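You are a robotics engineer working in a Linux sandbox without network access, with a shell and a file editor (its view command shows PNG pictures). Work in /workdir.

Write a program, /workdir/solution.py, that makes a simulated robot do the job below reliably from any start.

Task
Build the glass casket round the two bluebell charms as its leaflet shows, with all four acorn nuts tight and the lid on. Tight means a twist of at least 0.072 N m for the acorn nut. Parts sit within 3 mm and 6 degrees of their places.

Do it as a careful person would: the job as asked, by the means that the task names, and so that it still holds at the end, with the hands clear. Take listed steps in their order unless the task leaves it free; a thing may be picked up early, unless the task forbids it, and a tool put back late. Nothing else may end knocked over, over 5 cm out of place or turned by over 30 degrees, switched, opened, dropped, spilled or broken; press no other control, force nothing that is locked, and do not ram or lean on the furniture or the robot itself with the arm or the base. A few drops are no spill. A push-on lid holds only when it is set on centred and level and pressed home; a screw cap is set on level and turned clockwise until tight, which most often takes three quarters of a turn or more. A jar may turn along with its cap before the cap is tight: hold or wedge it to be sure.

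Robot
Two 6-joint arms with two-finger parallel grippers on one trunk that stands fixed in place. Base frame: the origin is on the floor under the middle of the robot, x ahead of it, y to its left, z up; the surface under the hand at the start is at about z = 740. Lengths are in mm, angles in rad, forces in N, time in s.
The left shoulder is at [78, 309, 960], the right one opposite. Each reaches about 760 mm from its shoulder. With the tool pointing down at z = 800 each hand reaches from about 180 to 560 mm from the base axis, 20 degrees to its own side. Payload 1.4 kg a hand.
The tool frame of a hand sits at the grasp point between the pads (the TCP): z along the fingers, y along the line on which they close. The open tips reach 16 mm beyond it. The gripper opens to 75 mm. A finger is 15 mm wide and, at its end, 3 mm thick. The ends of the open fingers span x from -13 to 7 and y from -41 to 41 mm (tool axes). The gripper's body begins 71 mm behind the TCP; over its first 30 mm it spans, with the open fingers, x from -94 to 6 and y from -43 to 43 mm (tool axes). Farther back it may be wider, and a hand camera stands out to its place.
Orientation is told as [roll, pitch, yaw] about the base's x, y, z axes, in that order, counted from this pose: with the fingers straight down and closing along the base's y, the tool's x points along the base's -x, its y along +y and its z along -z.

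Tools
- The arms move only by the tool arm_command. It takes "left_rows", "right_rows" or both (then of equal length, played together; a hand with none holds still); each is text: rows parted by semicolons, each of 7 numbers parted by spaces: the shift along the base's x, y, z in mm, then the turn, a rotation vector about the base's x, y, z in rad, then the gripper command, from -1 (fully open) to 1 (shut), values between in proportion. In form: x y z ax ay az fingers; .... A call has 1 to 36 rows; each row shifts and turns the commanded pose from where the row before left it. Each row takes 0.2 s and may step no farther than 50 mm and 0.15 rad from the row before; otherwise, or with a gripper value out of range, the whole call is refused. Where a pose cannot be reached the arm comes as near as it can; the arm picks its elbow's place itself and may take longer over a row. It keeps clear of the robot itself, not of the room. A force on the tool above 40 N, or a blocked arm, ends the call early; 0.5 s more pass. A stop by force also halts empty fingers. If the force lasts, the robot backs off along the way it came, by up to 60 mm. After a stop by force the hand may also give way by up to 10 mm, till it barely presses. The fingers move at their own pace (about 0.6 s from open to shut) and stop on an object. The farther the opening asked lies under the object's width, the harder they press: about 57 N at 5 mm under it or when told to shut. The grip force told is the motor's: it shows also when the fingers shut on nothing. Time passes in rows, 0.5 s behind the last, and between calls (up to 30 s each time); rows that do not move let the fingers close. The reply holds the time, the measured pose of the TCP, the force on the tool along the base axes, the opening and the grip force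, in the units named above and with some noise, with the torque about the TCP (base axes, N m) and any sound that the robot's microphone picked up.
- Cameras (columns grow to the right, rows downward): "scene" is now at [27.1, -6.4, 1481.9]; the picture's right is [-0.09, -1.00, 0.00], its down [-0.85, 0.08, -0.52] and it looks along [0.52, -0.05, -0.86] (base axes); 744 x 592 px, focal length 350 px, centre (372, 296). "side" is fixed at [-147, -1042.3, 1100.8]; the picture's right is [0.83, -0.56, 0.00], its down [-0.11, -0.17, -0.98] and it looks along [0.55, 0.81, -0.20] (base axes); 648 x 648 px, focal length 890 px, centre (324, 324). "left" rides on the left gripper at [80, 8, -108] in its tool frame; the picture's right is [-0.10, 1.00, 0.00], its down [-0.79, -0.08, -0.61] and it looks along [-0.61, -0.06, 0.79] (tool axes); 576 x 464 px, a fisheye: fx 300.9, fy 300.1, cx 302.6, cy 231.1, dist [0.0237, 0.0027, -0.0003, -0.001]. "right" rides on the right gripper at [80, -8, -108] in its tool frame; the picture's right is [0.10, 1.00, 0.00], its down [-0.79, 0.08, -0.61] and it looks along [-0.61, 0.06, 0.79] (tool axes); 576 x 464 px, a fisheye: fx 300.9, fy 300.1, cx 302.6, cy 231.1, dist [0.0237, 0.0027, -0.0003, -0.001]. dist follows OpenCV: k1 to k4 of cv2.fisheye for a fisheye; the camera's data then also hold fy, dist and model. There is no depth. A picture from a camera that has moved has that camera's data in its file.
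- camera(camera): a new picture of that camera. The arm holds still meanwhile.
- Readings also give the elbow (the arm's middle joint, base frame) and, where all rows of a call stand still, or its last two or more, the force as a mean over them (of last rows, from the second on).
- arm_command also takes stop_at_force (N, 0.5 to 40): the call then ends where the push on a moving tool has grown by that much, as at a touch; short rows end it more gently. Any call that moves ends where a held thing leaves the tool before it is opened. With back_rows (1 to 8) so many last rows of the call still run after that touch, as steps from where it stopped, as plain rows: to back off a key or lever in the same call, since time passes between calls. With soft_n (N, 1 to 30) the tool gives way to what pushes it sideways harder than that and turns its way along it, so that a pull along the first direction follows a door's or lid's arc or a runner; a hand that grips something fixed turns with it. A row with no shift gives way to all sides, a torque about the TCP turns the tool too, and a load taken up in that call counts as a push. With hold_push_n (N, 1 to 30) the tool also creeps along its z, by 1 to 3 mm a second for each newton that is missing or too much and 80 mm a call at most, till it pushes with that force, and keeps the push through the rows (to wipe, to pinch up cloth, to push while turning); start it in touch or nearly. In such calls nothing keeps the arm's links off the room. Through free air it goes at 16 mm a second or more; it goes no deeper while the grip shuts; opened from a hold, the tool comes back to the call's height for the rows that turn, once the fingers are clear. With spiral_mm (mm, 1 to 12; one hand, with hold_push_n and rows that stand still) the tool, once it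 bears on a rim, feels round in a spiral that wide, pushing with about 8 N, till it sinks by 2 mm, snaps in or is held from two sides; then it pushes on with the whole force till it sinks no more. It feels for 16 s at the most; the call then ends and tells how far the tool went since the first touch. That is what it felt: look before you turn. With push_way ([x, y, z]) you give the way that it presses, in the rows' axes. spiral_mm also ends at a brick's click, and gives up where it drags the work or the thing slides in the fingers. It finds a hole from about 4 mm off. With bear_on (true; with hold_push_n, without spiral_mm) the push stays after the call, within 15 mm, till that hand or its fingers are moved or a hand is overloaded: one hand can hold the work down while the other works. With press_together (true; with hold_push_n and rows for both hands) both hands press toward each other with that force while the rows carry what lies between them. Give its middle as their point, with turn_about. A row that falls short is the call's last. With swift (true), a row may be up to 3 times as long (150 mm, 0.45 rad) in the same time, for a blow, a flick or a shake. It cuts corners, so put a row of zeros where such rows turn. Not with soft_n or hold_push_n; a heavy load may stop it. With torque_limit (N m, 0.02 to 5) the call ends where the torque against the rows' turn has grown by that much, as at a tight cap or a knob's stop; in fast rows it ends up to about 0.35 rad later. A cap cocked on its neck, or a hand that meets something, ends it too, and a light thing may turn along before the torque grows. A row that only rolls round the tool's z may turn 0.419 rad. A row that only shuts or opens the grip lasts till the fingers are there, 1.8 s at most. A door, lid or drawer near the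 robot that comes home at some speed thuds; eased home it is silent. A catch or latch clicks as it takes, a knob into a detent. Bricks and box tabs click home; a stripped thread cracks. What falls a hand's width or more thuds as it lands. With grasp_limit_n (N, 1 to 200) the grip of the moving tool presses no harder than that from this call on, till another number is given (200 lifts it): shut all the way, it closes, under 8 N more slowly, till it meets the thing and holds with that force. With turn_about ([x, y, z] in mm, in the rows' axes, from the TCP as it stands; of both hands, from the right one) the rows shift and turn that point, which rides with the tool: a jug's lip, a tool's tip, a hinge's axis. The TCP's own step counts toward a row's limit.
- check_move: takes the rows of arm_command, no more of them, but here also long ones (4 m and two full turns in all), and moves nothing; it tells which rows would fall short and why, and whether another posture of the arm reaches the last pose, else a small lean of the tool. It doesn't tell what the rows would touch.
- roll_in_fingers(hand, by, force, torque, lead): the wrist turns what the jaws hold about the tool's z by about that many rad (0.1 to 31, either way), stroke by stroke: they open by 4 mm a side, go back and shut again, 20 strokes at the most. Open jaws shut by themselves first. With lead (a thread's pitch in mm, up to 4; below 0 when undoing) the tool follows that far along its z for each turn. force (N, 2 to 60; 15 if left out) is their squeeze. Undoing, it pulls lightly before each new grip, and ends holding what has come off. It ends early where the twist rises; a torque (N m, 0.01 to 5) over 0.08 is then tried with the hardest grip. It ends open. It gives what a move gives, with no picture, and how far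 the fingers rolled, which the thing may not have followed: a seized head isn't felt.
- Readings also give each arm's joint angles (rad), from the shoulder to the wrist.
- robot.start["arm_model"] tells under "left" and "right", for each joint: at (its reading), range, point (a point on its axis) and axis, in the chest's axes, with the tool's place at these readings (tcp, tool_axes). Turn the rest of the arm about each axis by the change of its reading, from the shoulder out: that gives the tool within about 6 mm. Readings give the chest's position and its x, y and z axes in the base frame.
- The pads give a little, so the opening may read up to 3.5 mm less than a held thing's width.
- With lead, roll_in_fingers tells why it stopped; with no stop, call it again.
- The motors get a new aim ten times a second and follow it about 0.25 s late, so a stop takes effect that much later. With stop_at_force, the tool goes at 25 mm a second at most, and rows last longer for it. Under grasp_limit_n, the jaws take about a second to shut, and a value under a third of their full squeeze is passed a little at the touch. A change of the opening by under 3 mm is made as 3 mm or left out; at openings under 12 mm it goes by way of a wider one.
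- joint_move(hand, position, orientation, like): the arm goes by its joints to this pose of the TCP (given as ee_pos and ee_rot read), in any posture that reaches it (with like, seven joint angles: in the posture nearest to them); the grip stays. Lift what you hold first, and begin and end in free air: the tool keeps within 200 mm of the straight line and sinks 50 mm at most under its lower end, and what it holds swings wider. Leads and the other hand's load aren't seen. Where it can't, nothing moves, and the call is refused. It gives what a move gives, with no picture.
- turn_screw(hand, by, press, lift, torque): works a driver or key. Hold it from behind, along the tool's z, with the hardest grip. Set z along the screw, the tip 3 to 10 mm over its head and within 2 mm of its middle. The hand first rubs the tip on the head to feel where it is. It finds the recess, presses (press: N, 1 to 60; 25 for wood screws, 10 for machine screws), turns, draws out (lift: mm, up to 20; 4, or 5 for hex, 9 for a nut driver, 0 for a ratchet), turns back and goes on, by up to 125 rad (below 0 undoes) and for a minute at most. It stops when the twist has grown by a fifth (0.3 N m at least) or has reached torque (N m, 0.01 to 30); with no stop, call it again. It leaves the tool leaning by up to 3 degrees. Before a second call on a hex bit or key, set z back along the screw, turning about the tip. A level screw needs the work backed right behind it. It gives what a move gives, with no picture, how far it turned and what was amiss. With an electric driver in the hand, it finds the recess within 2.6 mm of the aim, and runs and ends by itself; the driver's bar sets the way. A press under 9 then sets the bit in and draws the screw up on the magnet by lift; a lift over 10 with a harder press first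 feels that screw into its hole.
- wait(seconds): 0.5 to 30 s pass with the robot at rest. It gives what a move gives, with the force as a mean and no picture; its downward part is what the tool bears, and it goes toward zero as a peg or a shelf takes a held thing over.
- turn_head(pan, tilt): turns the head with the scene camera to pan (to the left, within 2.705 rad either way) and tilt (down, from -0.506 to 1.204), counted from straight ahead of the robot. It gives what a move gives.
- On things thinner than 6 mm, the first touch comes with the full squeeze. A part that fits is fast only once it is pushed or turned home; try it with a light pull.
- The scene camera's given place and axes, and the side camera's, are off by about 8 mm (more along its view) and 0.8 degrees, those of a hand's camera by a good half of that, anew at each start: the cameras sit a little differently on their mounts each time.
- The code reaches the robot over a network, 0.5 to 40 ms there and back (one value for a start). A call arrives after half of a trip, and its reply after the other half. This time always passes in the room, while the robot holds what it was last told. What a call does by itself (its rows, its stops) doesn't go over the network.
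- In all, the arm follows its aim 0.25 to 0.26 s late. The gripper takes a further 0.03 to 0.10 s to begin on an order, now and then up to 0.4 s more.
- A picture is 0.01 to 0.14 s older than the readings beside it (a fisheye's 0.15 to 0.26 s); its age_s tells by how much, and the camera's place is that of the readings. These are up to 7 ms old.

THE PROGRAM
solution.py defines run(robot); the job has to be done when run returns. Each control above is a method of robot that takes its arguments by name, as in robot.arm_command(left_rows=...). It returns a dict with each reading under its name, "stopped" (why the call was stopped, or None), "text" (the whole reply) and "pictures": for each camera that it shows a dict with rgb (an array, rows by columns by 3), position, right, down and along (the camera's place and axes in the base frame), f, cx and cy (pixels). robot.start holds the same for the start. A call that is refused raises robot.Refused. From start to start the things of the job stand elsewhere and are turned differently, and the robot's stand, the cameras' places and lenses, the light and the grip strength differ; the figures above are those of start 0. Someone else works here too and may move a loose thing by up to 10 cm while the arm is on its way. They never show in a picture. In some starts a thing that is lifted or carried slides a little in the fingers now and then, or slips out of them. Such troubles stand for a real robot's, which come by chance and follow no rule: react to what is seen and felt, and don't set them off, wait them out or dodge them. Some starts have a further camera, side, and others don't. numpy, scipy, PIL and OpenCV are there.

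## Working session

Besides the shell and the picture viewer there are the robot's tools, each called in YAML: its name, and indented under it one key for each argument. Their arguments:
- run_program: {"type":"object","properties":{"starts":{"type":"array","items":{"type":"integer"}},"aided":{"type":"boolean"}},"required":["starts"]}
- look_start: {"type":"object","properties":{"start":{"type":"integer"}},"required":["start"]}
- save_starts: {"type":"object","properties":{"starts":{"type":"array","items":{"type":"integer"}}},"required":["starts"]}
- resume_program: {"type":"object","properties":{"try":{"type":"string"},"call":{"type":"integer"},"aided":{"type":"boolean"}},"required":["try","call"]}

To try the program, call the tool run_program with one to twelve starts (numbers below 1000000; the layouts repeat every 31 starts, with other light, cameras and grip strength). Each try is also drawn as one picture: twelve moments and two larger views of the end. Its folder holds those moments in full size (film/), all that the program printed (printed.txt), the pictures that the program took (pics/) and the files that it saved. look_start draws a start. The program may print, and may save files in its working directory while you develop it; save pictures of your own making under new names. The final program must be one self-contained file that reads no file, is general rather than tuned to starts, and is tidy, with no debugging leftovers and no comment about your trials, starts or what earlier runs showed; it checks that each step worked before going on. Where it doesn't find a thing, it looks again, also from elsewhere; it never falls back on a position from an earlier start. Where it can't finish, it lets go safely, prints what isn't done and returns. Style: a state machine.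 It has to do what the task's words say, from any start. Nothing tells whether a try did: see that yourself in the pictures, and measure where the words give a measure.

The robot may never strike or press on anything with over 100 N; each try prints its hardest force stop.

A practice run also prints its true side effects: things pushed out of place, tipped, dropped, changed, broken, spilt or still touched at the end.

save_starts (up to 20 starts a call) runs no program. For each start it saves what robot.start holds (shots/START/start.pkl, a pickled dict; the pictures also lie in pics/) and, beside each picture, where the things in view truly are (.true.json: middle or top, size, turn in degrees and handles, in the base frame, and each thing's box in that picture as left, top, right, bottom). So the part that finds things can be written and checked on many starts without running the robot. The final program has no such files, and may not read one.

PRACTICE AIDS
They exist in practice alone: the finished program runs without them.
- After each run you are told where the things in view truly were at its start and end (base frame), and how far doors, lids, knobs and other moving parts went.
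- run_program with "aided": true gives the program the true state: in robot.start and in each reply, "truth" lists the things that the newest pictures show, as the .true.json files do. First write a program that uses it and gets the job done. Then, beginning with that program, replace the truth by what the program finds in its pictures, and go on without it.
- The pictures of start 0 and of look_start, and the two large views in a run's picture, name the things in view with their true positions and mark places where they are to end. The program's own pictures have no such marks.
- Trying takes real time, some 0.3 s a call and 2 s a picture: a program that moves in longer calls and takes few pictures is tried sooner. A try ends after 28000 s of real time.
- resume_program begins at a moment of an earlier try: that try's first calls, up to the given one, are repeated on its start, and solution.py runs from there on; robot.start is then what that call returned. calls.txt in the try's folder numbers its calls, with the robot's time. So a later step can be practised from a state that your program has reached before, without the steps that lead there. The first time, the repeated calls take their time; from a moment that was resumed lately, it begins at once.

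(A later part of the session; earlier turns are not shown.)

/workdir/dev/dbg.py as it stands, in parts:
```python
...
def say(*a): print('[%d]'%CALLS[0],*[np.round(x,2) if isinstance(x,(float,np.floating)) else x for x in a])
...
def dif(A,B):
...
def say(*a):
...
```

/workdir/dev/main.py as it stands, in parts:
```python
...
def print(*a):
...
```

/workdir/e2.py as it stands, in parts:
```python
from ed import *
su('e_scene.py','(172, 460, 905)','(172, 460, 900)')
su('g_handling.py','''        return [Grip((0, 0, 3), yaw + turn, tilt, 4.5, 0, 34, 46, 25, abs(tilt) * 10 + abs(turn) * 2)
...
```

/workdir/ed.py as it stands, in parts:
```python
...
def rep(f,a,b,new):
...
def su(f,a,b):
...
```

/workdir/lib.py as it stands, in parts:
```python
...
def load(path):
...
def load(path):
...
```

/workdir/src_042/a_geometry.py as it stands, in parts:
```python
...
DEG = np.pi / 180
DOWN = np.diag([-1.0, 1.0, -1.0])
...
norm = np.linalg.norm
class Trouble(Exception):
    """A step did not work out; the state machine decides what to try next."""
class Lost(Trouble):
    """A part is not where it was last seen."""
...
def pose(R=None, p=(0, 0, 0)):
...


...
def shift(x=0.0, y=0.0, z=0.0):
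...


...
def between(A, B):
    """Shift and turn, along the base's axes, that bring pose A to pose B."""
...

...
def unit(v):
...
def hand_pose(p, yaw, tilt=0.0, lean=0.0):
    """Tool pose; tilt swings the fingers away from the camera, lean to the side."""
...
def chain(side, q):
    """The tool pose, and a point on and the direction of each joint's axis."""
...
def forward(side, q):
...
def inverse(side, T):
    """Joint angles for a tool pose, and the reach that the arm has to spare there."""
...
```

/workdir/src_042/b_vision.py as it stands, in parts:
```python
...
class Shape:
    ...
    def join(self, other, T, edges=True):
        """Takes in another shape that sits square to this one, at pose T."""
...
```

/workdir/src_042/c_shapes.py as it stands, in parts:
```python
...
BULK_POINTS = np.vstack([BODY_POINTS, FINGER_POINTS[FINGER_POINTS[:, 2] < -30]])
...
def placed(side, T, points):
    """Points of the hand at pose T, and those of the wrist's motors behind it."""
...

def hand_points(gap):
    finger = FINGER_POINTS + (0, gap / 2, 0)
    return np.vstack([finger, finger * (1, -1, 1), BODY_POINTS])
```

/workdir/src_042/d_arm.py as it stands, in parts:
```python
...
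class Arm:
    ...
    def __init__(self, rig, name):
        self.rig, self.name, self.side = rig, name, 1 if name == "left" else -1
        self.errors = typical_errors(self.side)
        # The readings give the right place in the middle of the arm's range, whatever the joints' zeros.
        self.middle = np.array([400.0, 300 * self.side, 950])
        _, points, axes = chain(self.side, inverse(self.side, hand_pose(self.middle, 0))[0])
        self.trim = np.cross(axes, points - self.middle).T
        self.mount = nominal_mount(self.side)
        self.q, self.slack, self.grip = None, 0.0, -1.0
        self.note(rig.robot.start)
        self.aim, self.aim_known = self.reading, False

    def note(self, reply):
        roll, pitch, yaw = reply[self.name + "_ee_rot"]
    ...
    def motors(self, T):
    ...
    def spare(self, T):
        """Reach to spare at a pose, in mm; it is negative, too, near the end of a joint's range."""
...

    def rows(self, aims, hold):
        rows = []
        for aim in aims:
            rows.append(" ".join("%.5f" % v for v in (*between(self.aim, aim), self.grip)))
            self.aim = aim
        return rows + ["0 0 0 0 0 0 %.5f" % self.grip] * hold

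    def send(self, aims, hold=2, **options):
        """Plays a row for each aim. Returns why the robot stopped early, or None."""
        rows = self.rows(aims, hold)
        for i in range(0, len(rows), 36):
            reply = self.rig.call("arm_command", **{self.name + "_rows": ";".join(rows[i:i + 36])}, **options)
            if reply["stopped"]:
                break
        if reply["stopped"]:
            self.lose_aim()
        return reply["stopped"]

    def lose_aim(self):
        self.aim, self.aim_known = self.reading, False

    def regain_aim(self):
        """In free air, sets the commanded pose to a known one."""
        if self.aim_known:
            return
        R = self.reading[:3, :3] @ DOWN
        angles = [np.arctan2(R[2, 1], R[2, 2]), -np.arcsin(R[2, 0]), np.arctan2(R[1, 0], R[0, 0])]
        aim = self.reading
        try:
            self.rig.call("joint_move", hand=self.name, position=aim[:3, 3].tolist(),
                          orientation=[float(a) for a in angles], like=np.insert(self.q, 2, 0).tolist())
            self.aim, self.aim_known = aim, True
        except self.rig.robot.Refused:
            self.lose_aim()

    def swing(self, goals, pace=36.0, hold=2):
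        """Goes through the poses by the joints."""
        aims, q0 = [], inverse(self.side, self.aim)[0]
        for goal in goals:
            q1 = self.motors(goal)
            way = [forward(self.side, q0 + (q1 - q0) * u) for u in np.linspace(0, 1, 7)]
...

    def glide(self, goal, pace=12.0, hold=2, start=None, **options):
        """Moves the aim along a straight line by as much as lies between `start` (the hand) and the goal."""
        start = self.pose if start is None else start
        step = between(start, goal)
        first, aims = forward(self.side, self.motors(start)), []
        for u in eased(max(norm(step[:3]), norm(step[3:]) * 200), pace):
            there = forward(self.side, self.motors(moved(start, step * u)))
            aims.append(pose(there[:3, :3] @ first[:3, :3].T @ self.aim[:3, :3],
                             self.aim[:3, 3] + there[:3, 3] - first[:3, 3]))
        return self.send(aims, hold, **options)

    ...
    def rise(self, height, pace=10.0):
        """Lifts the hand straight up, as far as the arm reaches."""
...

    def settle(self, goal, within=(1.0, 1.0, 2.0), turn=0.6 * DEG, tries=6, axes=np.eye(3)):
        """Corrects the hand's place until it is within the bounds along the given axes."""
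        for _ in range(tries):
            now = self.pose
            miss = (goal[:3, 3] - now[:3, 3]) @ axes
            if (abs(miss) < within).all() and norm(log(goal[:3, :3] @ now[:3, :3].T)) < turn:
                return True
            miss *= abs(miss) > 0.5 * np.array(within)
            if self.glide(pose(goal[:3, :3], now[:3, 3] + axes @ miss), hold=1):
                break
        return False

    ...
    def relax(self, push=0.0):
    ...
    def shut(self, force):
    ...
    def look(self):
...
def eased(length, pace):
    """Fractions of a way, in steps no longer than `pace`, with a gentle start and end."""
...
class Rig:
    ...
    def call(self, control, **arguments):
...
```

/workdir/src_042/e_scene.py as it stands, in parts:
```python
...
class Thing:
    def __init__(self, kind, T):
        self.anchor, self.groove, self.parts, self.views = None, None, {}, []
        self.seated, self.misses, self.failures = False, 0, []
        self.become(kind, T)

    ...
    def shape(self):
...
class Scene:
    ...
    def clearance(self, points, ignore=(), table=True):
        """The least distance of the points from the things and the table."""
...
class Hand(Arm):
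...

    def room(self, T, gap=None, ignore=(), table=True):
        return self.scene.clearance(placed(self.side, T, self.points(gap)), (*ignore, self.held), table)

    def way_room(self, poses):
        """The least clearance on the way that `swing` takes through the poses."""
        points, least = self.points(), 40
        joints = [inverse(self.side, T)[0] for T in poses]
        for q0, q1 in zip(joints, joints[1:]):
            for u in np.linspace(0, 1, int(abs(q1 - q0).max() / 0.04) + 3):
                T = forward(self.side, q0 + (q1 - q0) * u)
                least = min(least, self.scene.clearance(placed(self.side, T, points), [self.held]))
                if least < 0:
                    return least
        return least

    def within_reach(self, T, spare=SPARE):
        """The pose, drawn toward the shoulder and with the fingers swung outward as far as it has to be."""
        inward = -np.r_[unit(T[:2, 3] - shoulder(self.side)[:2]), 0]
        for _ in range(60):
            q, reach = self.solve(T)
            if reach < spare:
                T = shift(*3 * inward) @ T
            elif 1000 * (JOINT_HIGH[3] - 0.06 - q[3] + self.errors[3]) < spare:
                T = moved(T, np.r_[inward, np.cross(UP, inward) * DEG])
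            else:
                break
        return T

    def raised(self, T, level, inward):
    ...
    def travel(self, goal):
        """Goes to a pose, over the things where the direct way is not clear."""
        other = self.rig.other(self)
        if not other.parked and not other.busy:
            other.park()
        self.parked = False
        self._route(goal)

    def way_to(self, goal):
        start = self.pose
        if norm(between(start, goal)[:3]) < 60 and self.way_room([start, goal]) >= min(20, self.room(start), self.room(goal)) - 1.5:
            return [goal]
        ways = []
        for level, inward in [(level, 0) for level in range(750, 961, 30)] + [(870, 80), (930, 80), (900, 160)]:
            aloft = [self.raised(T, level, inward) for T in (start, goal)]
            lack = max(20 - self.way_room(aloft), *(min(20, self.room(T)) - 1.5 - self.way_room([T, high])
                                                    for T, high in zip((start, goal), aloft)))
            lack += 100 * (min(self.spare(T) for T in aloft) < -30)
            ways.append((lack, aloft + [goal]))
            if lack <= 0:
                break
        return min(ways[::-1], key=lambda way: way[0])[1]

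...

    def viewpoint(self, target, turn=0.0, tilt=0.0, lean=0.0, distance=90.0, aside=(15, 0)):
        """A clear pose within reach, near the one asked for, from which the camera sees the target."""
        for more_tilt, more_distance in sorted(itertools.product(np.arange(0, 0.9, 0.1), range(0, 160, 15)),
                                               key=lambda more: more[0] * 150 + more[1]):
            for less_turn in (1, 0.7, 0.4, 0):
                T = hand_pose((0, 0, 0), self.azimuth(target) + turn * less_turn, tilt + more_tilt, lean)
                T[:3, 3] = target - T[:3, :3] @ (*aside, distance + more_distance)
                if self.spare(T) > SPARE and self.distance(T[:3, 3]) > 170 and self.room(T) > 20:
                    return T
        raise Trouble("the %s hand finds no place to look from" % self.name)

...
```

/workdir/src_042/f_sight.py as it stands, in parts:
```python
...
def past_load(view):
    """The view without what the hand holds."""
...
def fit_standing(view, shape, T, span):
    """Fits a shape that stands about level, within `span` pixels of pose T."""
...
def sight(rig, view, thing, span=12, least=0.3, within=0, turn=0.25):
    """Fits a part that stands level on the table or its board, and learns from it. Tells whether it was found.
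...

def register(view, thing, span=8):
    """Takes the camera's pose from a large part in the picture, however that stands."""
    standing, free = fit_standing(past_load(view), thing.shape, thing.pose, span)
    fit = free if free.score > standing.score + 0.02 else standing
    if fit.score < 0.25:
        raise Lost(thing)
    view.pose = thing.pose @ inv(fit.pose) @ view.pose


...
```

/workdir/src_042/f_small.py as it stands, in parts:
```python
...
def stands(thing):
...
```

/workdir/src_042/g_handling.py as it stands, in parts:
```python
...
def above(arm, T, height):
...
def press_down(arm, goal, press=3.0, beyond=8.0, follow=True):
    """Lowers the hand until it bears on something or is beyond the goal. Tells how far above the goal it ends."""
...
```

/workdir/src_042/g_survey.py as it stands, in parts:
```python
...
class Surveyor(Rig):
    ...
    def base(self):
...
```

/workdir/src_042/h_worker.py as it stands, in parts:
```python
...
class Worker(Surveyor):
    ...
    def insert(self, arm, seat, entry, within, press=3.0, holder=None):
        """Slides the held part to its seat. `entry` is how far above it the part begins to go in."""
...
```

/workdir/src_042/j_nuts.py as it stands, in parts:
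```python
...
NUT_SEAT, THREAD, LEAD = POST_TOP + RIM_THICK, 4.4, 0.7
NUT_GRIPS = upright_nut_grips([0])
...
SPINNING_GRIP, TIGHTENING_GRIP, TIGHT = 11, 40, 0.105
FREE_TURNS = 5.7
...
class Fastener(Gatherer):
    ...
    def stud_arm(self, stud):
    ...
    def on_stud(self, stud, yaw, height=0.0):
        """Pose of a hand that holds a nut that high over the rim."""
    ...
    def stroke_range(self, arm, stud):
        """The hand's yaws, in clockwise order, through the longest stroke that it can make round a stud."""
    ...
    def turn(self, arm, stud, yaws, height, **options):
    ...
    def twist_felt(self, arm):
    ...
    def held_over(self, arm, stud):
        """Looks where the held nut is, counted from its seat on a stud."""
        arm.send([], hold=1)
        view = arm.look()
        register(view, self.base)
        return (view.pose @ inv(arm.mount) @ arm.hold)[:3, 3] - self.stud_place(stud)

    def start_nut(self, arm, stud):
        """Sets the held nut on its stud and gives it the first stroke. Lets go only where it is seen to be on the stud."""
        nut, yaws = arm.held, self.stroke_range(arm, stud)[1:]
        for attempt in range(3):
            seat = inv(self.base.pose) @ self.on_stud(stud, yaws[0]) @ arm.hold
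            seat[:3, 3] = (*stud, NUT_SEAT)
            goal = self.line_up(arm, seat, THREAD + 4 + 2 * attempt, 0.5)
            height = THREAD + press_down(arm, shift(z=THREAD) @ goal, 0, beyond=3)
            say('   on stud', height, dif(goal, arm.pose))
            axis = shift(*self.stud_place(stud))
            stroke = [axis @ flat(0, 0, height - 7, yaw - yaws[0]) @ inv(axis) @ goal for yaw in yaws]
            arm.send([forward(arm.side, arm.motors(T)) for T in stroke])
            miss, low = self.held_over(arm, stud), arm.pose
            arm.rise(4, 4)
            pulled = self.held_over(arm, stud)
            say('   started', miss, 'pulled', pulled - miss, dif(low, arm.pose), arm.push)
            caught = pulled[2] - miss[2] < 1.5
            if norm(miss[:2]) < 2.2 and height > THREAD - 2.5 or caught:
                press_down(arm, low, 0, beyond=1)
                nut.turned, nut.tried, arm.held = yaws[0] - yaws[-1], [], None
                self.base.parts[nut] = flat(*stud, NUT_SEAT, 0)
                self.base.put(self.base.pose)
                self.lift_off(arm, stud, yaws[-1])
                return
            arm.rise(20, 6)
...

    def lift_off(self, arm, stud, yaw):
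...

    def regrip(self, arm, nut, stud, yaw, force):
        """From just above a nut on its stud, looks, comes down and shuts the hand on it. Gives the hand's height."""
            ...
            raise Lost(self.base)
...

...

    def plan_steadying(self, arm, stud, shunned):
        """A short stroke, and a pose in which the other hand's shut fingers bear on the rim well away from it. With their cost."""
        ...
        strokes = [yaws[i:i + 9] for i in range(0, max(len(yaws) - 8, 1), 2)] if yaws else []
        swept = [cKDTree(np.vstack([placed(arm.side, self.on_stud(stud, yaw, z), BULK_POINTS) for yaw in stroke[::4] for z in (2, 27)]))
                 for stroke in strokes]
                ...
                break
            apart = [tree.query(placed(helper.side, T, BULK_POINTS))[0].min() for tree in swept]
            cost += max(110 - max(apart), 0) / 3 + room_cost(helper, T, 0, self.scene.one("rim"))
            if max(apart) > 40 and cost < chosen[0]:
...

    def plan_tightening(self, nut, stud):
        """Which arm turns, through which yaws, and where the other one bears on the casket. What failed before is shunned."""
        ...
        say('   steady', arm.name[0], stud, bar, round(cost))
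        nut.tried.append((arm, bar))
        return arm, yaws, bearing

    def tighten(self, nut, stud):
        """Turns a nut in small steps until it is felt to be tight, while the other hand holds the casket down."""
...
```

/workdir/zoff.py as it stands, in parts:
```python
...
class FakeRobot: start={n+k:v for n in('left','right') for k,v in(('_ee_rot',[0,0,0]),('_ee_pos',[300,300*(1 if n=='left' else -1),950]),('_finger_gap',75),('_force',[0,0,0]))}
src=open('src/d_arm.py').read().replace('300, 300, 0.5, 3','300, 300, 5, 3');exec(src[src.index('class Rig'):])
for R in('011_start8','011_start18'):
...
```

```bash
cd /workdir && sed -n 1,103p src/b_vision.py | sed -n 20,103p; cat t3.py | head -40; python3 -c "
import pickle
import lib
d=pickle.load(open('panes.pkl','rb'));print(type(d),len(d));x=d[0];print(type(x), [ (k,type(v)) for k,v in x.items()] if isinstance(x,dict) else [type(v) for v in x])"; cat lib.py
```

```text
    def _stretch(self, angle):
        t, k = np.minimum(angle * angle, 2.5), self.dist
        return 1 + t * (k[0] + t * (k[1] + t * (k[2] + t * k[3])))

    def project(self, P):
        """Pixels of points that are given in the camera's frame."""
        if self.dist is None:
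            scale = 1 / np.maximum(P[..., 2], 1e-3)
        else:
            r = np.maximum(np.hypot(P[..., 0], P[..., 1]), 1e-9)
            angle = np.arctan2(r, P[..., 2])
            scale = angle * self._stretch(angle) / r
        return self.centre + self.focal * P[..., :2] * scale[..., None]

    def pixel(self, P):
        return self.project(apply(inv(self.pose), P))

    def ray(self, uv):
        xy = (np.asarray(uv, float) - self.centre) / self.focal
        r = np.maximum(norm(xy, axis=-1, keepdims=True), 1e-9)
        angle = np.arctan(r) if self.dist is None else r
        if self.dist is not None:
            for _ in range(8):
                angle = r / self._stretch(angle)
        return np.concatenate([xy / r * np.sin(angle), np.cos(angle)], -1)

    def on_level(self, uv, z):
        d = self.ray(uv) @ self.pose[:3, :3].T
        return self.pose[:3, 3] + d * (z - self.pose[2, 3]) / d[..., 2:]

    def sample(self, uv, image=None):
        image = self.image if image is None else image
        grid = uv.reshape(-1, uv.shape[-2], 2).astype(np.float32)
        out = cv2.remap(image, grid, None, cv2.INTER_LINEAR, borderMode=cv2.BORDER_REPLICATE)
        return out.reshape(uv.shape[:-1] + image.shape[2:])

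    def shows(self, uv):
        inside = ((uv > 3) & (uv < self.size - 4)).all(-1)
        at = np.clip(np.round(uv), 0, self.size - 1).astype(int)
        return inside & (self.hidden[at[..., 1], at[..., 0]] == 0)

    def hide(self, P, margin=3):
        """Marks the outline of a convex body (corners in the camera's frame) as not to be used."""
        ahead, behind = P[P[:, 2] >= 5], P[P[:, 2] < 5]
        if not len(ahead):
            return
        P = np.vstack([ahead] + [a + (b - a) * (a[2] - 5) / (a[2] - b[2]) for a in ahead for b in behind])
        corners = P[cv2.convexHull((100 * P[:, :2] / P[:, 2:]).astype(np.float32), returnPoints=False).ravel()]
        corners, steps = corners / norm(corners, axis=1)[:, None], np.linspace(0, 1, 12)[:-1, None]
        edge = corners[:, None] * (1 - steps) + np.roll(corners, -1, 0)[:, None] * steps
        outline = np.round(self.project(edge.reshape(-1, 3))).astype(np.int32)
        cv2.fillPoly(self.hidden, [outline], 1)
        cv2.polylines(self.hidden, [outline], True, 1, 2 * margin + 1)

    def brass(self, gain=200):
        """The same view, showing only how yellow each pixel is."""
        return self.showing(gain * (self.image[..., 1] - self.image[..., 2]) / (self.image.sum(2) + 6))

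    def showing(self, grey):
        view = copy.copy(self)
        view.image, view.maps = np.repeat(grey[..., None], 3, 2), None
        return view

    def lit(self, place, radius=35.0):
        """The same view, brightened so that the surroundings of that place are of middling brightness."""
        a = np.arange(60) * 2.4
        uv = self.pixel(place + radius * np.sqrt(a / a[-1])[:, None] * np.c_[np.cos(a), np.sin(a), 0 * a])
        uv, view = uv[self.shows(uv)], copy.copy(self)
        if len(uv):
            gain = np.clip(130 / (np.median(self.sample(uv[None]).mean(2)) + 1), 1, 4)
            view.image, view.maps = self.image * np.float32(gain), None
        return view

    def without(self, *bodies, margin=3):
        """The same view with the outlines of convex bodies (corners in the base frame) left out."""
        view = copy.copy(self)
        view.hidden, view.maps = self.hidden.copy(), None
        for body in bodies:
            view.hide(apply(inv(self.pose), body), margin)
        return view


# ---------------------------------------------------------------- edge models
from lib import *
import re,lib
for run in sorted(os.path.basename(d) for d in glob.glob('runs/042_*')):
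    L=logof(run);lines=open(f'runs/{run}/detail.txt').read().split('\n');cur=None
    for i,l in enumerate(lines):
        m=re.match(r'\[(\d+)\]\s+(.*)',l)
        if not m: continue
        c,t=int(m[1]),m[2]
        if t.startswith('take') and 'pane' in t: cur=[run[9:],c,t.split()[1],t.split()[3][0],t.split()[5]];n=0;err=[]
        elif cur is not None:
            if t.startswith('confirm'): cur.append('cf '+t.split()[3]+' %.1f'%norm([float(x) for x in re.search(r'\((\S+) (\S+)',t).groups()]))
            if t.startswith('miss') and c in L:
                v=getview(run,c);sc=world(v);h=heldthing(v,sc);b=sc.one('base');e=L[c]
                tb=[x for x in e['truth'] if x['name']=='casket base'];tp=[x for x in e['truth'] if x['name']==h.kind and x['centre'][2]>800]
                if tb and tp:
                    d=(np.array(tp[0]['centre'])-tb[0]['centre'])-(h.middle-(b.place+(0,0,33.5)))
                    err.append([*(d@h.pose[:3,:3]),tp[0]['tilt']])
            if re.match('entry|wiggle|end',t): cur.append(t[0]+t.split()[1])
            if t.startswith('STATE'): print(*cur,'| err',np.round(np.mean(err,0),1) if err else '',len(err));cur=None
    lib._logs.clear()
<class 'list'> 229
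<class 'tuple'> [<class 'str'>, <class 'int'>, <class 'int'>, <class 'dict'>]
import glob,pickle,json,sys,os,time
for f in sorted(glob.glob('/workdir/src/*.py')): exec(compile(open(f).read(),f,'exec'))
np.set_printoptions(precision=2,suppress=True,linewidth=170)
from mont import montage
def show(T): return '(%.1f %.1f %.1f yaw %.1f slant %.1f)'%(*T[:3,3],heading(T)/DEG,slant(T)/DEG)
_logs={}
def logof(run):
    if run not in _logs: _logs[run]={e['index']:e for e in pickle.load(open(f'/workdir/runs/{run}/log.pkl','rb'))}
    return _logs[run]
def getview(run,i):
    e=logof(run)[i]
    if 'rgb' not in e['lens']: return oldview(run,i)
    v=View({**e['lens'],'rgb':cv2.imdecode(e['lens']['rgb'],1)});v.pose=e['pose'];v.e=e;v.gap=e['gap'];v.tool=e['tool'];v.index=i
    v.things={}
    for k,T in e['things']: v.things.setdefault(k,[]).append(T)
    for s in gripper_solids(e['gap']): v.hide(apply(inv(e['mount']),s))
    return v
def dif(A,B):
    e=between(A,B);return '(%.2f %.2f %.2f | %.2f %.2f %.2f)'%(*e[:3],*e[3:]/DEG)
def bgr(v): return np.ascontiguousarray(v.rgb[...,::-1])
def sheet(run,idx,cols=3,sc=1):
    ims=[]
    for i in idx or logof(run):
        a=bgr(getview(run,i));cv2.putText(a,str(i),(5,22),0,.7,(0,0,255),2);ims.append(a)
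    montage(ims,cols,sc=sc)
def picfile(run,i):
    calls=[l.split() for l in open(f'/workdir/runs/{run}/calls.txt')];cams=[int(c[0]) for c in calls if 'camera' in c]
    fs=sorted([f for f in glob.glob(f'/workdir/runs/{run}/pics/*.png') if int(os.path.basename(f).split('_')[0])>0],key=lambda f:int(os.path.basename(f).split('_')[0]))
    if len(fs)==len(cams): return fs[cams.index(i)]
    p=logof(run)[i]['lens']['position']
    return min(fs,key=lambda f:norm(np.array(json.load(open(f[:-4]+'.json')).get('position',(0,0,0)))-p))
def oldview(run,i):
    e=logof(run)[i];f=picfile(run,i)
    v=View({**e['lens'],'rgb':np.ascontiguousarray(cv2.imread(f)[...,::-1])});v.pose=e['pose'];v.e=e
    if 'mount' in e:
        v.gap=e['gap']
        for s in gripper_solids(e['gap']): v.hide(apply(inv(e['mount']),s))
    return v
def zoom(v,box,s,gain=1.3):
    x0,y0,x1,y1=box
    a=cv2.warpAffine(np.ascontiguousarray(v.rgb[...,::-1]),np.array([[1/s,0,x0],[0,1/s,y0]]),(int((x1-x0)*s),int((y1-y0)*s)),flags=cv2.INTER_CUBIC|cv2.WARP_INVERSE_MAP)
    return (255*(a/255.)**(1/gain)).astype(np.uint8)
def dots(a,uv,box,s,col,r=1):
    for u in np.reshape(uv,(-1,2)): cv2.circle(a,tuple(np.round((u-box[:2])*s*8).astype(int)),int(8*r),col,-1,cv2.LINE_AA,3)
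def draw(v,shape,T,s=None,box=None,gain=1.3,W=750):
    P,uv,t,n=edge_pixels(v,shape,T);off,st=nearest_edges(v,uv,t,n,2,1)
    box=np.array((*(uv.min(0)-10),*(uv.max(0)+10)) if box is None else box,float)
    s=s or W/max(box[2]-box[0],(box[3]-box[1])*1.3)
    a=zoom(v,box,s,gain);ok=(abs(off)<.7)&(st>0);dots(a,uv[ok],box,s,(0,255,0));dots(a,uv[~ok],box,s,(0,0,255));return a
def moves(run,lo=0,hi=1e9):
    for m in pickle.load(open(f'/workdir/runs/{run}/moves.pkl','rb')):
        if lo<=m['call']<=hi:
            s=1 if m['arm']=='left' else -1
            a=forward(s,m['qa']);r=forward(s,m['q'])
            print(m['call'],m['arm'][0],'K' if m['known'] else '?',m['n'],m['hold'],np.round(m['pose'][:3,3],1),'lag',np.round(r[:3,3]-a[:3,3],1),'F',m['force'],m['gap'],m['opt'] or '')
def load(path):
    G=globals()
    class U(pickle.Unpickler):
        def persistent_load(s,i): return None if i in('!robot','!none') or type(i) is tuple else G[i]
    return U(open('/workdir/runs/'+path,'rb')).load()[1]
def plot(sc,extra=(),s=1.0,pts=()):
    a=np.full((int(800*s),int(1300*s),3),255,np.uint8)
    px=lambda P:np.round(np.c_[(550-P[:,1])*s,(900-P[:,0])*s]).astype(np.int32)
    if sc.outline is not None: cv2.polylines(a,[px(np.array(sc.outline))],True,(255,120,0),1)
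    for side in(1,-1):
        for r in(460,525,680): cv2.circle(a,tuple(px(shoulder(side)[None])[0].tolist()),int(r*s),(220,220,220),1)
    for t in list(sc.things)+list(extra):
        for lo,hi in t.solids: cv2.polylines(a,[cv2.convexHull(px(apply(t.pose,box_corners(lo,hi))))],True,(0,0,255) if t in extra else (0,0,0) if t.kind in SOLIDS else (0,150,0),1)
    for p in pts: cv2.circle(a,tuple(px(np.array(p)[None])[0].tolist()),3,(255,0,255),-1)
    return a
def world(v):
    sc=Scene();sc.things=[Thing(k,T) for k,T in v.e['things']];b=sc.one('base')
    for t in sc.things:
        s=inv(b.pose)@t.pose
        if t is not b and t.kind in('cushion','charm','long pane','short pane','rim','nut') and (abs(s[:2,3])<(62,42)).all() and 5<s[2,3]<63 and not(v.e['hold'] is not None and norm((v.tool@v.e['hold'])[:3,3]-t.place)<4 and v.gap<60): b.parts[t]=s
    return sc
def heldthing(v,sc): return min(sc.things,key=lambda t:norm((v.tool@v.e['hold'])[:3,3]-t.place))
def isheld(v,sc):
    if v.e['hold'] is None or v.gap>62: return None
    h=heldthing(v,sc);return h if norm((v.tool@v.e['hold'])[:3,3]-h.place)<.01 else None
def upgrade(w):
    old=w.__dict__.pop('seated',[])
    for t in w.scene.things:
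        t.__dict__.setdefault('seated',t in old);t.__dict__.setdefault('failures',[])
    if not w.scene.all('guard'): w.scene.add('guard',np.eye(4))
    w.__dict__.setdefault('forgotten',[])
    return w
_load=load
def load(path):
    w,s=_load(path);return upgrade(w),s
def upgrade_arms(w):
    if len(w.left.errors)==25: return
    for a in w.arms:
        a.errors=np.r_[a.errors,np.zeros(6)];a.middle=np.array([400.,300*a.side,950]);_,points,axes=chain(a.side,inverse(a.side,hand_pose(a.middle,0))[0]);a.trim=np.cross(axes,points-a.middle).T
    if w.sightings:
        old=np.array(w.anchors)[:,:3].copy()
        for _ in range(3): w._solve()
        T=rigid_match(old,np.array(w.anchors)[:,:3])
        for t in w.scene.things+[w.site]*bool(w.site):
            if t.kind not in('slab','guard'): t.pose=T@t.pose
        w.head_error=T@w.head_error;w.scene.outline=apply(T,np.c_[w.scene.outline,0*w.scene.outline[:,0]])[:,:2].astype(np.float32)
```

```bash
cd /workdir && cat > e1.py <<'EOF'
from ed import *
# ---- A
su('d_arm.py','''        self.aim, self.aim_known = self.reading, False

    def note(''','''        self.aim, self.aim_known, self.rows_played = self.reading, False, 0

    def note(''')
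rep('d_arm.py','    def rows(self, aims, hold):','    def glide(','''    def rows(self, aims, hold):
        steps = [between(a, b) for a, b in zip([self.aim] + aims, aims)] + [np.zeros(6)] * hold
        return [" ".join("%.5f" % v for v in (*step, self.grip)) for step in steps]

    def send(self, aims, hold=2, **options):
        """Plays a row for each aim. Returns why the robot stopped early, or None."""
        rows = self.rows(aims, hold)
        self.aim, self.rows_played = ([self.aim] + aims)[-1], self.rows_played + len(aims)
        for i in range(0, len(rows), 36):
            reply = self.rig.call("arm_command", **{self.name + "_rows": ";".join(rows[i:i + 36])}, **options)
            if reply["stopped"]:
                break
        if reply["stopped"]:
            self.lose_aim()
        return reply["stopped"]

    def lose_aim(self):
        self.aim, self.aim_known = self.reading, False

    def regain_aim(self):
        """In free air, sets the commanded pose to a known one: it is lost at a stop, and drifts a little with each row."""
        if self.aim_known and self.rows_played < 150:
            return
        aim = self.aim if self.aim_known else self.reading
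        R = aim[:3, :3] @ DOWN
        angles = [np.arctan2(R[2, 1], R[2, 2]), -np.arcsin(R[2, 0]), np.arctan2(R[1, 0], R[0, 0])]
        try:
            self.rig.call("joint_move", hand=self.name, position=aim[:3, 3].tolist(),
                          orientation=[float(a) for a in angles], like=np.insert(self.q, 2, 0).tolist())
            self.aim, self.aim_known = aim, True
        except self.rig.robot.Refused:
            self.aim = aim
        self.rows_played = 0

    def swing_aims(self, goals, pace):
        aims, q0 = [], inverse(self.side, self.aim)[0]
        for goal in goals:
            q1 = self.motors(goal)
            way = [forward(self.side, q0 + (q1 - q0) * u) for u in np.linspace(0, 1, 7)]
            steps = np.array([between(a, b) for a, b in zip(way, way[1:])]) * 6
            length = max(norm(steps[:, :3], axis=1).max(), norm(steps[:, 3:], axis=1).max() * 290)
            aims += [forward(self.side, q0 + (q1 - q0) * u) for u in eased(length, pace)]
            q0 = q1
        return aims

    def swing(self, goals, pace=36.0, hold=2):
        """Goes through the poses by the joints."""
        stopped = self.send(self.swing_aims(goals, pace), hold)
        lag = between(self.aim, self.reading)
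        if norm(lag[:3]) > 11 or norm(lag[3:]) > 2.5 * DEG:
            self.lose_aim()
        return stopped

    def barred(self, goals):
        """Whether the robot would stop a swing short, to keep its arms apart."""
        aims = self.swing_aims(goals, 36)
        rows = self.rows(aims[::-1 - len(aims) // 36][::-1], 0)
        return bool(rows) and "would meet" in self.rig.robot.check_move(**{self.name + "_rows": ";".join(rows)})["text"]

''')
su('d_arm.py','''            miss *= abs(miss) > 0.5 * np.array(within)
            if self.glide(pose(goal[:3, :3], now[:3, 3] + axes @ miss), hold=1):
''','''            move, lead = miss * (abs(miss) > 0.5 * np.array(within)), self.aim[:3, 3] - self.reading[:3, 3]
            resisted = move[2] < 0 and self.push > 11 or lead[:2] @ unit(move[:2]) > 13
            if resisted or self.glide(pose(goal[:3, :3], now[:3, 3] + move), hold=1):
''')
su('d_arm.py','''tries=6, axes=np.eye(3)):
        """Corrects the hand's place until it is within the bounds along the given axes."""''','''tries=6):
        """Corrects the hand's place until it is within the bounds, unless something holds it back."""''')
su('d_arm.py','miss = (goal[:3, 3] - now[:3, 3]) @ axes','miss = goal[:3, 3] - now[:3, 3]')
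# ---- B
su('c_shapes.py','''def hand_points(gap):''','''def limb(side, T):
    """Points on the hand at pose T, on the wrist and on the forearm."""
    _, joints, axes = chain(side, inverse(side, T)[0])
    ring = [32 * (np.cos(a) * axes[2] + np.sin(a) * unit(np.cross(axes[2], joints[3] - joints[2]))) for a in np.arange(8) * np.pi / 4]
    forearm = np.linspace(joints[2], joints[3], 8)[:, None] + ring
    return np.vstack([placed(side, T, BULK_POINTS), forearm.reshape(-1, 3)])


def hand_points(gap):''')
rep('e_scene.py','    def room(self, T','    def within_reach(','''    def room(self, T, gap=None, ignore=(), table=True):
        return self.scene.clearance(placed(self.side, T, self.points(gap)), (*ignore, self.held), table)

    def way_room(self, poses):
        """The least clearance, from the things and the other arm, on the way that `swing` takes through the poses."""
        points, least, other = self.points(), 40, self.rig.other(self)
        neighbour = None if other.parked else cKDTree(limb(other.side, other.pose))
        joints = [inverse(self.side, T)[0] for T in poses]
        for q0, q1 in zip(joints, joints[1:]):
            for u in np.linspace(0, 1, int(abs(q1 - q0).max() / 0.04) + 3):
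                T = forward(self.side, q0 + (q1 - q0) * u)
                least = min(least, self.scene.clearance(placed(self.side, T, points), [self.held]))
                if neighbour is not None:
                    least = min(least, neighbour.query(limb(self.side, T))[0].min() - 18)
                if least < 0:
                    return least
        return least

''')
rep('e_scene.py','    def way_to(self, goal):','    def viewpoint(','''    def ways_to(self, goal):
        """Ways to a pose, from low to high, each with the clearance that it lacks."""
        start = self.pose
        if norm(between(start, goal)[:3]) < 60 and self.way_room([start, goal]) >= min(20, self.room(start), self.room(goal)) - 1.5:
            yield 0, [goal]
        for level, inward in [(level, 0) for level in range(750, 961, 30)] + [(870, 80), (930, 80), (900, 160)]:
            aloft = [self.raised(T, level, inward) for T in (start, goal)]
            lack = max(20 - self.way_room(aloft), *(min(20, self.room(T)) - 1.5 - self.way_room([T, high])
                                                    for T, high in zip((start, goal), aloft)))
            yield lack + 100 * (min(self.spare(T) for T in aloft) < -30), aloft + [goal]

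    def way_to(self, goal):
        alone, tight = self.rig.other(self).parked or not self.rig.calibrated, []
        for lack, way in self.ways_to(goal):
            if lack > 0:
                tight.insert(0, (lack, way))
            elif alone or not self.barred(way):
                return way
        tight.sort(key=lambda entry: entry[0])
        for lack, way in tight:
            if lack < tight[0][0] + 5 and (alone or not self.barred(way)):
                return way
        raise Trouble("the %s arm finds no way past the other one" % self.name)

    def _route(self, goal):
        for _ in range(2):
            way = self.way_to(goal)
            if not self.aim_known and self.room(self.pose) < 12 and len(way) > 1:
                self.glide(way[0], pace=20, hold=0)
            if self.room(self.pose) >= 12:
                self.regain_aim()
            stopped = self.swing([T for T in way if T is goal or norm(between(self.pose, T)) > 3], pace=36 if self.held is None else 24)
            if stopped:
                raise Trouble("the %s arm was stopped: %s" % (self.name, stopped))
            miss = between(self.pose, goal)
            if norm(miss[:3]) < 25 and norm(miss[3:]) < 8 * DEG:
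                return
            say('   SHORT', dif(self.pose, goal), self.rig.reply['text'][:300])
        raise Trouble("the %s hand does not get to its place" % self.name)

    @property
    def home(self):
        return hand_pose((200, 500 * self.side, 1000), 0.95 * self.side)

    def park(self):
        """Takes the hand out of the way; the other one first, where that bars its way."""
        other = self.rig.other(self)
        try:
            self._route(self.home)
        except Trouble:
            if other.parked or other.held is not None:
                raise
            other._route(other.home)
            other.parked = True
            self._route(self.home)
        self.parked = True

''')
su('e_scene.py','''        self.parked = False
        self._route(goal)''','''        self.parked = False
        self._route(goal)''')
EOF
python3 e1.py && grep -n "axes=" src/*.py | grep -i settle; grep -n "\.swing(\|\.rows(\|\.send(\[" src/*.py | head -40; sed -n 1,33p src/a_geometry.py
```

```text
src/d_arm.py:96:        rows = self.rows(aims, hold)
src/d_arm.py:146:        rows = self.rows(aims[::-1 - len(aims) // 36][::-1], 0)
src/d_arm.py:188:        self.send([], hold=2)
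src/d_arm.py:197:            self.send([shift(z=self.push - push) @ self.aim], hold=0)
src/d_arm.py:202:            if not self.send([], hold=2, grasp_limit_n=force):
src/e_scene.py:159:                super().send([], hold=4)
src/e_scene.py:247:            stopped = self.swing([T for T in way if T is goal or norm(between(self.pose, T)) > 3], pace=36 if self.held is None else 24)
src/g_handling.py:231:    arm.send([moved(arm.aim, np.array([r * np.cos(a), r * np.sin(a), 0, 0, 0, r / 300 * np.sin(2.3 * a)]))
src/h_worker.py:86:        arm.send([], hold=1)
src/h_worker.py:135:        arm.send([], hold=1)
src/h_worker.py:183:            arm.send([], hold=1)
src/h_worker.py:209:        arm.send([], hold=1)
src/i_reach.py:103:        say('   rake down', dif(goals[0], arm.pose)); arm.send([], hold=1); arm.look()
src/i_reach.py:107:        say('   rake end', dif(goals[-1], arm.pose)); arm.send([], hold=1); arm.look()
src/j_nuts.py:79:        return arm.send([forward(arm.side, arm.motors(self.on_stud(stud, yaw, height))) for yaw in yaws], **options)
src/j_nuts.py:86:        arm.send([], hold=1)
src/j_nuts.py:102:            arm.send([forward(arm.side, arm.motors(T)) for T in stroke])
"""Builds the glass casket: cushion, charms, panes, rim, acorn nuts, lid.

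Lengths are in mm, angles in rad. A pose is a 4 x 4 matrix in the base frame.
"""
import copy
import itertools

import cv2
import numpy as np
from scipy.ndimage import map_coordinates
from scipy.spatial import cKDTree

TABLE = 740.0
DEG = np.pi / 180
DOWN = np.diag([-1.0, 1.0, -1.0])
UP = np.array([0.0, 0.0, 1.0])
norm = np.linalg.norm


class Trouble(Exception):
    """A step did not work out; the state machine decides what to try next."""


class Lost(Trouble):
    """A part is not where it was last seen."""

    def __init__(self, thing, why="is not where it was"):
        super().__init__("the %s %s" % (thing.kind, why))
        self.thing = thing


# ---------------------------------------------------------------- poses
```

```bash
cd /workdir && cat > e1.py <<'EOF'
from ed import *
su('e_scene.py',"self.rig.other(self).parked or not self.rig.calibrated, []","self.rig.other(self).parked, []")
su('e_scene.py',"        self.seated, self.misses, self.failures = False, 0, []\n","        self.seated, self.binds, self.misses, self.failures = False, False, 0, []\n")
# ---- register
su('f_sight.py','''def register(view, thing, span=8):
    """Takes the camera's pose from a large part in the picture, however that stands."""
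    standing, free = fit_standing(past_load(view), thing.shape, thing.pose, span)
    fit = free if free.score > standing.score + 0.02 else standing''','''def register(view, thing, lifted=False):
    """Takes the camera's pose from a large part in the picture."""
    standing, free = fit_standing(past_load(view), thing.shape, thing.pose, 8)
    fit = free if lifted and free.score > standing.score + 0.02 else standing''')
# ---- C
su('j_nuts.py',"        register(view, self.base)\n","        register(view, self.base, lifted=True)\n")
rep('j_nuts.py','''            arm.rise(4, 4)''','''                nut.turned, nut.tried''','''            caught = norm(miss[:2]) < 3.5 and height > THREAD - 2.5
            say('   started', miss, caught)
            if not caught:
                arm.rise(8, 4)
                caught = self.held_over(arm, stud)[2] - miss[2] < 3
                say('   pulled', caught, dif(low, arm.pose), arm.push)
                if caught:
                    press_down(arm, low, 0, beyond=1)
            if caught:
''')
rep('j_nuts.py','    def regrip(','    def plan_steadying(','''    def hover(self, arm, stud, yaw):
        """Brings the open hand just above a stud and looks. Tells how far the casket has been shifted and turned."""
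        arm.grip = 1 - NUT_GRIPS[0].opening / 37.5
        arm.travel(self.on_stud(stud, yaw, 27))
        arm.regain_aim()
        return self.find_casket(arm)

    def find_casket(self, arm):
        before, view, self.base.anchor = self.base.pose, arm.look(), None
        if not sight(self, view, self.base, 12, 0.25) and not sight(self, view, self.base, within=110, turn=0.8):
            raise Lost(self.base)
        step = between(before, self.base.pose)
        return norm(step[:2]), abs(step[5])

    def regrip(self, arm, nut, stud, yaw, force):
        """From just above a nut on its stud, comes down and shuts the hand on it. Gives the hand's height."""
        height = max(THREAD - LEAD * nut.turned / (2 * np.pi), 0) * 0.5 + 2.8
        arm.glide(self.on_stud(stud, yaw, height + 2), hold=1)
        arm.settle(self.on_stud(stud, yaw, height), (1.5, 1.5, 1.2), 1.0 * DEG, 3)
        arm.relax()
        if not 9 < arm.shut(force) < 16:
            self.lift_off(arm, stud, yaw)
            raise Lost(nut, "is not on its stud")
        return height

    def run_down(self, nut, stud):
        """Spins a started nut most of the way down with a light grip, unless the casket begins to turn along."""
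        arm = self.stud_arm(stud)
        yaws = self.stroke_range(arm, stud)
        while not nut.binds and nut.turned + yaws[0] - yaws[-1] < 2 * np.pi * FREE_TURNS:
            shifted, turned = self.hover(arm, stud, yaws[0])
            if shifted > 12:
                raise Trouble("the casket has been moved")
            nut.binds = turned > 3 * DEG
            if not nut.binds:
                self.turn(arm, stud, yaws, self.regrip(arm, nut, stud, yaws[0], SPINNING_GRIP) - 7)
                say('   stroke', self.twist_felt(arm), arm.gap, arm.force)
                nut.turned += yaws[0] - yaws[-1]
                self.lift_off(arm, stud, yaws[-1])
                yaws = self.stroke_range(arm, stud) or yaws

''')
su('j_nuts.py','''[placed(arm.side, self.on_stud(stud, yaw, z), BULK_POINTS) for yaw''','''[limb(arm.side, self.on_stud(stud, yaw, z)) for yaw''')
su('j_nuts.py','''            apart = [tree.query(placed(helper.side, T, BULK_POINTS))[0].min() for tree in swept]
''','''            points = np.vstack([limb(helper.side, shift(z=z) @ T) for z in (0, 40)])
            apart = [tree.query(points)[0].min() for tree in swept]
''')
su('j_nuts.py','''        nut.tried.append((arm, bar))
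        return arm, yaws, bearing
''','''        return arm, yaws, bar, bearing
''')
rep('j_nuts.py','    def tighten(self',None,'''    def steady(self, helper, bearing):
        """Sets the shut fingers on the rim and bears down."""
        helper.grip = 1.0
        helper.travel(above(helper, self.base.pose @ bearing, 40))
        sight(self, helper.look(), self.base, 12, 0.25)
        helper.settle(shift(z=10) @ self.base.pose @ bearing, (1.5, 1.5, 3), 1.5 * DEG, 4)
        self.base.anchor = None
        miss = press_down(helper, self.base.pose @ bearing, 3, beyond=4)
        say('   helper', miss, dif(self.base.pose @ bearing, helper.pose), helper.force)
        if abs(miss) > 3.5:
            raise Trouble("the %s hand misses the rim" % helper.name)

    def tighten(self, nut, stud):
        """Turns a nut in small steps until it is felt to be tight, while the other hand holds the casket down."""
        arm, yaws, bar, bearing = self.plan_tightening(nut, stud)
        helper, (shifted, turned) = self.other(arm), self.hover(arm, stud, yaws[0])
        if shifted > 12 or turned > 6 * DEG:
            raise Trouble("the casket has been moved")
        nut.tried.append((arm, bar))
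        arm.busy = helper.busy = True
        self.steady(helper, bearing)
        drag, start = [], self.base.pose
        for yaw in yaws:
            self.turn(arm, stud, [yaw], 27)
            drag.append(self.twist_felt(arm))
        say('   drag', np.round(drag, 3))
        tight = TIGHT + max(np.median(drag[1:]), 0.025)
        for _ in range(40):
            self.turn(arm, stud, yaws[::-1], 27)
            self.find_casket(arm)
            slip = between(start, self.base.pose)
            if norm(slip[:2]) > 12 or abs(slip[5]) > 8 * DEG:
                raise Trouble("the casket slips from under the %s hand" % helper.name)
            height, felt = self.regrip(arm, nut, stud, yaws[0], TIGHTENING_GRIP), []
            for yaw in yaws:
                self.turn(arm, stud, [yaw], height - 5)
                felt.append(self.twist_felt(arm))
                if len(felt) > 2 and min(felt[-2:]) > tight:
                    break
            say('   felt', felt, arm.gap)
            self.lift_off(arm, stud, yaw)
            if min(felt[-2:]) > tight:
                helper.rise(40)
                arm.busy = helper.busy = False
                return
        raise Trouble("a nut does not get tight")
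''')
EOF
python3 e1.py; grep -n "felt\|stroke\|drag\|helper" runs/042_start108/detail.txt | sed -n 1,60p | cut -c1-170
```

```text
343:[588]    stroke 0.05 11.8 [1.9 1.4 3.6]
346:[598]    stroke 0.04 11.6 [1.7 1.8 2.5]
349:[607]    stroke 0.0 11.8 [0.  0.5 2.6]
352:[617]    stroke 0.02 11.6 [0.6 0.2 3.9]
355:[627]    stroke 0.05 12.0 [2.  1.3 1.4]
358:[637]    stroke 0.03 11.8 [-0.1 -1.4  4.5]
361:[645]    stroke 0.05 11.6 [ 0.2 -0.2  3.8]
391:[744]    stroke 0.04 11.8 [0.7 1.1 4.2]
394:[753]    stroke 0.01 11.8 [ 0.9 -0.5  4.6]
397:[762]    stroke 0.03 11.6 [-1.2 -0.8  4.6]
400:[771]    stroke 0.02 11.9 [-0.3 -0.3  4.6]
403:[780]    stroke 0.03 11.7 [-0.1 -0.2  5. ]
406:[789]    stroke 0.02 11.7 [-0.2 -0.3  3.5]
409:[798]    stroke 0.02 12.0 [ 0.4 -0.1  4.8]
441:[908]    stroke 0.03 11.8 [-0.4 -0.3  6. ]
444:[917]    stroke 0.0 11.9 [-0.1  0.3  4.3]
447:[925]    stroke 0.06 11.8 [-0.9 -0.5  4.9]
450:[935]    stroke 0.0 11.6 [-0.9 -0.1  4.6]
453:[945]    stroke 0.05 12.0 [-0.9 -0.4  3.2]
456:[954]    stroke 0.03 11.7 [-2.4  2.   2. ]
459:[963]    stroke 0.0 11.6 [-0.3  0.1  2.8]
487:[1056]    stroke 0.03 11.7 [-0.7 -0.3  3.1]
490:[1066]    stroke 0.0 11.9 [ 0.7 -0.1  3.1]
493:[1074]    stroke 0.0 11.8 [ 1.  -2.2  4.1]
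496:[1084]    stroke 0.07 11.6 [-3.4  1.4  3.2]
499:[1095]    stroke 0.0 11.8 [-0.4 -0.5  4.3]
502:[1105]    stroke -0.02 11.8 [0.5 0.4 4.5]
505:[1116]    stroke 0.07 11.6 [ 0.8 -1.3  3.9]
511:[1132]    helper -1.78 (-0.46 2.94 -1.78 | 2.85 0.15 0.82) [-1.  -1.6  6.2]
512:[1141]    drag [-0.01  0.01  0.02 -0.02 -0.02  0.02  0.02 -0.01 -0.01]
515:[1156]    felt [-0.02, 0.04, 0.03, -0.01, 0.06, 0.06, 0.04, 0.02, 0.05] 12.0
518:[1172]    felt [-0.03, 0.01, 0.06, 0.02, 0.04, 0.02, 0.03, 0.07, 0.06] 11.8
521:[1188]    felt [-0.03, 0.04, 0.04, 0.04, 0.05, 0.05, 0.07, 0.05, 0.04] 11.3
524:[1204]    felt [-0.03, -0.03, 0.04, 0.06, 0.05, 0.02, 0.03, -0.04, 0.02] 11.8
527:[1220]    felt [-0.02, 0.03, 0.03, 0.04, 0.03, 0.05, 0.04, 0.05, 0.02] 12.0
530:[1237]    felt [-0.01, 0.02, 0.03, 0.03, 0.04, 0.03, 0.02, 0.07, 0.08] 11.6
533:[1252]    felt [-0.01, 0.04, 0.11, 0.09, 0.16, 0.17] 11.7
537:[1269]    helper -0.87 (6.04 -4.33 -0.87 | -1.57 -2.67 -0.72) [-0.7 -0.3  3. ]
538:[1278]    drag [-0.02  0.03  0.02  0.01  0.   -0.04  0.05  0.    0.01]
541:[1293]    felt [0.03, 0.06, 0.07, 0.08, 0.06, 0.03, 0.07, 0.04, 0.02] 11.7
544:[1310]    felt [-0.01, 0.03, 0.03, -0.01, -0.02, 0.04, 0.06, 0.01, 0.06] 11.4
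547:[1326]    felt [-0.03, 0.0, -0.01, 0.03, 0.02, 0.04, -0.04, 0.04, 0.02] 11.9
550:[1343]    felt [0.05, 0.01, 0.04, 0.02, 0.03, 0.04, 0.04, 0.06, 0.07] 12.0
553:[1361]    felt [-0.02, 0.01, 0.0, 0.07, 0.07, -0.02, 0.06, 0.0, 0.03] 11.3
556:[1377]    felt [0.05, 0.0, 0.01, 0.04, 0.02, 0.0, 0.05, 0.02, 0.05] 11.3
559:[1393]    felt [0.02, 0.04, 0.04, 0.04, 0.05, 0.04, 0.1, 0.11, 0.14] 11.3
562:[1410]    felt [-0.03, 0.01, 0.12, 0.13, 0.27, 0.1, 0.15, 0.12, 0.01] 11.8
565:[1425]    felt [0.01, 0.08, 0.03, 0.06, 0.12, 0.16, 0.21] 11.6
569:[1441]    helper -1.2 (0.56 -3.74 -1.20 | -2.57 0.35 -0.61) [-0.8  0.9  4. ]
570:[1450]    drag [ 0.02  0.01  0.05  0.   -0.05  0.02  0.    0.05 -0.01]
573:[1464]    felt [0.03, 0.05, 0.02, 0.08, 0.03, 0.05, 0.03, 0.03, 0.05] 12.0
576:[1480]    felt [0.05, 0.05, 0.06, 0.05, 0.06, 0.08, 0.05, 0.02, 0.01] 11.6
579:[1496]    felt [0.02, 0.01, 0.04, 0.05, 0.04, 0.06, 0.01, 0.01, 0.02] 11.4
582:[1512]    felt [0.03, 0.03, 0.02, -0.01, 0.05, 0.0, 0.03, 0.05, -0.01] 11.9
585:[1530]    felt [0.02, 0.02, 0.02, 0.06, 0.05, 0.03, 0.04, 0.0, 0.02] 12.0
588:[1546]    felt [0.03, 0.07, 0.05, 0.04, 0.07, 0.06, -0.01, 0.03, 0.03] 11.3
591:[1562]    felt [0.06, -0.06, 0.01, -0.02, 0.05, 0.05, 0.02, 0.06, 0.03] 11.2
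594:[1580]    felt [0.02, 0.02, 0.02, 0.09, 0.05, 0.09, 0.15, 0.1, 0.18] 11.2
597:[1594]    felt [-0.05, 0.02, 0.08, 0.18, 0.19] 11.9
601:[1612]    helper -1.46 (4.95 5.86 -1.46 | 2.87 -3.41 0.92) [-0.9 -0.6  3.3]
```

```bash
cd /workdir && cat > e1.py <<'EOF'
from ed import *
su('e_scene.py',"        self.seated, self.binds, self.misses, self.failures = False, False, 0, []\n","        self.seated, self.misses, self.drags, self.failures = False, 0, 0, []\n")
su('j_nuts.py',"while not nut.binds and nut.turned","while nut.drags < 2 and nut.turned")
su('j_nuts.py',"""            nut.binds = turned > 3 * DEG
            if not nut.binds:
""","""            if turned > 3 * DEG:
                nut.drags += 1
            else:
""")
su('j_nuts.py',"""                self.lift_off(arm, stud, yaws[-1])
                yaws = self.stroke_range(arm, stud) or yaws
""","""                self.lift_off(arm, stud, yaws[-1])
            yaws = self.stroke_range(arm, stud) or yaws
""")
su('j_nuts.py',"for _ in range(40):","for _ in range(50):")
su('dev/dbg.py'.replace('dev/','../dev/'),"t.__dict__.setdefault('failures',[])","t.__dict__.setdefault('failures',[]);t.__dict__.setdefault('drags',0)\n    for a in w.arms: a.__dict__.setdefault('rows_played',999)")
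EOF
python3 e1.py; python3 - <<'EOF'
import pickle
from lib import *
d=pickle.load(open('/workdir/panes.pkl','rb'))
print(d[0][:3],{k:(type(v),np.shape(v) if not isinstance(v,dict) else '') for k,v in d[0][3].items()})
print([x[:3] for x in d[:12]])
EOF
cat t.py | head -60
```

```text
from lib import *
import re,lib
class A: held=None
def job(run):
    L=logof(run);out=[];ks=sorted(L)
    for l in open(f'runs/{run}/detail.txt'):
        m=re.match(r'\[(\d+)\]\s+inspect (rim|lid|long pane|short pane) (.*)',l)
        if not m: continue
        c=int(m[1]);i=ks.index(c);vs=[getview(run,k) for k in ks[i-1:i+1]];sc=world(vs[1]);b=sc.one('base')
        for v in vs: v.arm=A
        if m[2] in('rim','lid'): t=sc.one(m[2])
        else:
            ps=[p for p in sc.all(m[2]) if p in b.parts];t=min(ps,key=lambda p:norm((p.place-vs[0].tool[:3,3])[:2]))
        if t.kind=='lid':
            b.parts[t]=inv(b.pose)@t.pose;sc.one('rim').seated=True
        res=[]
        for mode in(0,1):
            ws=[copy.copy(v) for v in vs]
            for v in ws:
                if mode==0: v.pose=b.pose@inv(world(v).one('base').pose)@v.pose if 0 else v.pose
                else:
                    f=fit_standing(v,b.shape,b.pose,8)[0];v.pose=b.pose@inv(f.pose)@v.pose
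            if t.kind in PANES: spread, starts = (1, 1, 3, 0.02, 0.02, 0.005), [shift(z=z) @ t.pose for z in range(0, 46, 3)]
            else:
                ws=[v.lit(t.place) for v in ws];spread, starts = (3, 3, 2, 0.05, 0.05, 0.08), [t.pose] + slide(ws[0], t.shape, [t.pose], 16, True)
            fits=[refine(ws,t.shape,T,spread,6) for T in starts];fit=best(fits) if best(fits).score>fits[0].score+.03 else fits[0]
            e=between(t.pose,fit.pose);res.append('%.2f xy %.1f z %.1f tilt %.1f'%(fit.score,norm(e[:2]),e[2],norm(e[3:5])/DEG))
        out.append('%-10s %s %4d %s | %s | was %s'%(t.kind,run[9:],c,*res,m[3].strip()))
    lib._logs.clear();return out
from multiprocessing import Pool
R=sorted(sum(Pool(2).map(job,sorted(os.path.basename(d) for d in glob.glob('runs/042_*')),1),[]))
for r in R:
    z=[abs(float(x)) for x in re.findall(r' z (\S+)',r)]
    if not 'pane' in r or max(z)>1.4: print(r)Traceback (most recent call last):
    result = a.shape
             ^^^^^^^
AttributeError: 'list' object has no attribute 'shape'

During handling of the above exception, another exception occurred:

Traceback (most recent call last):
  File "<stdin>", line 4, in <module>
ValueError: setting an array element with a sequence. The requested array has an inhomogeneous shape after 2 dimensions. The detected shape was (23, 2) + inhomogeneous part.
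```

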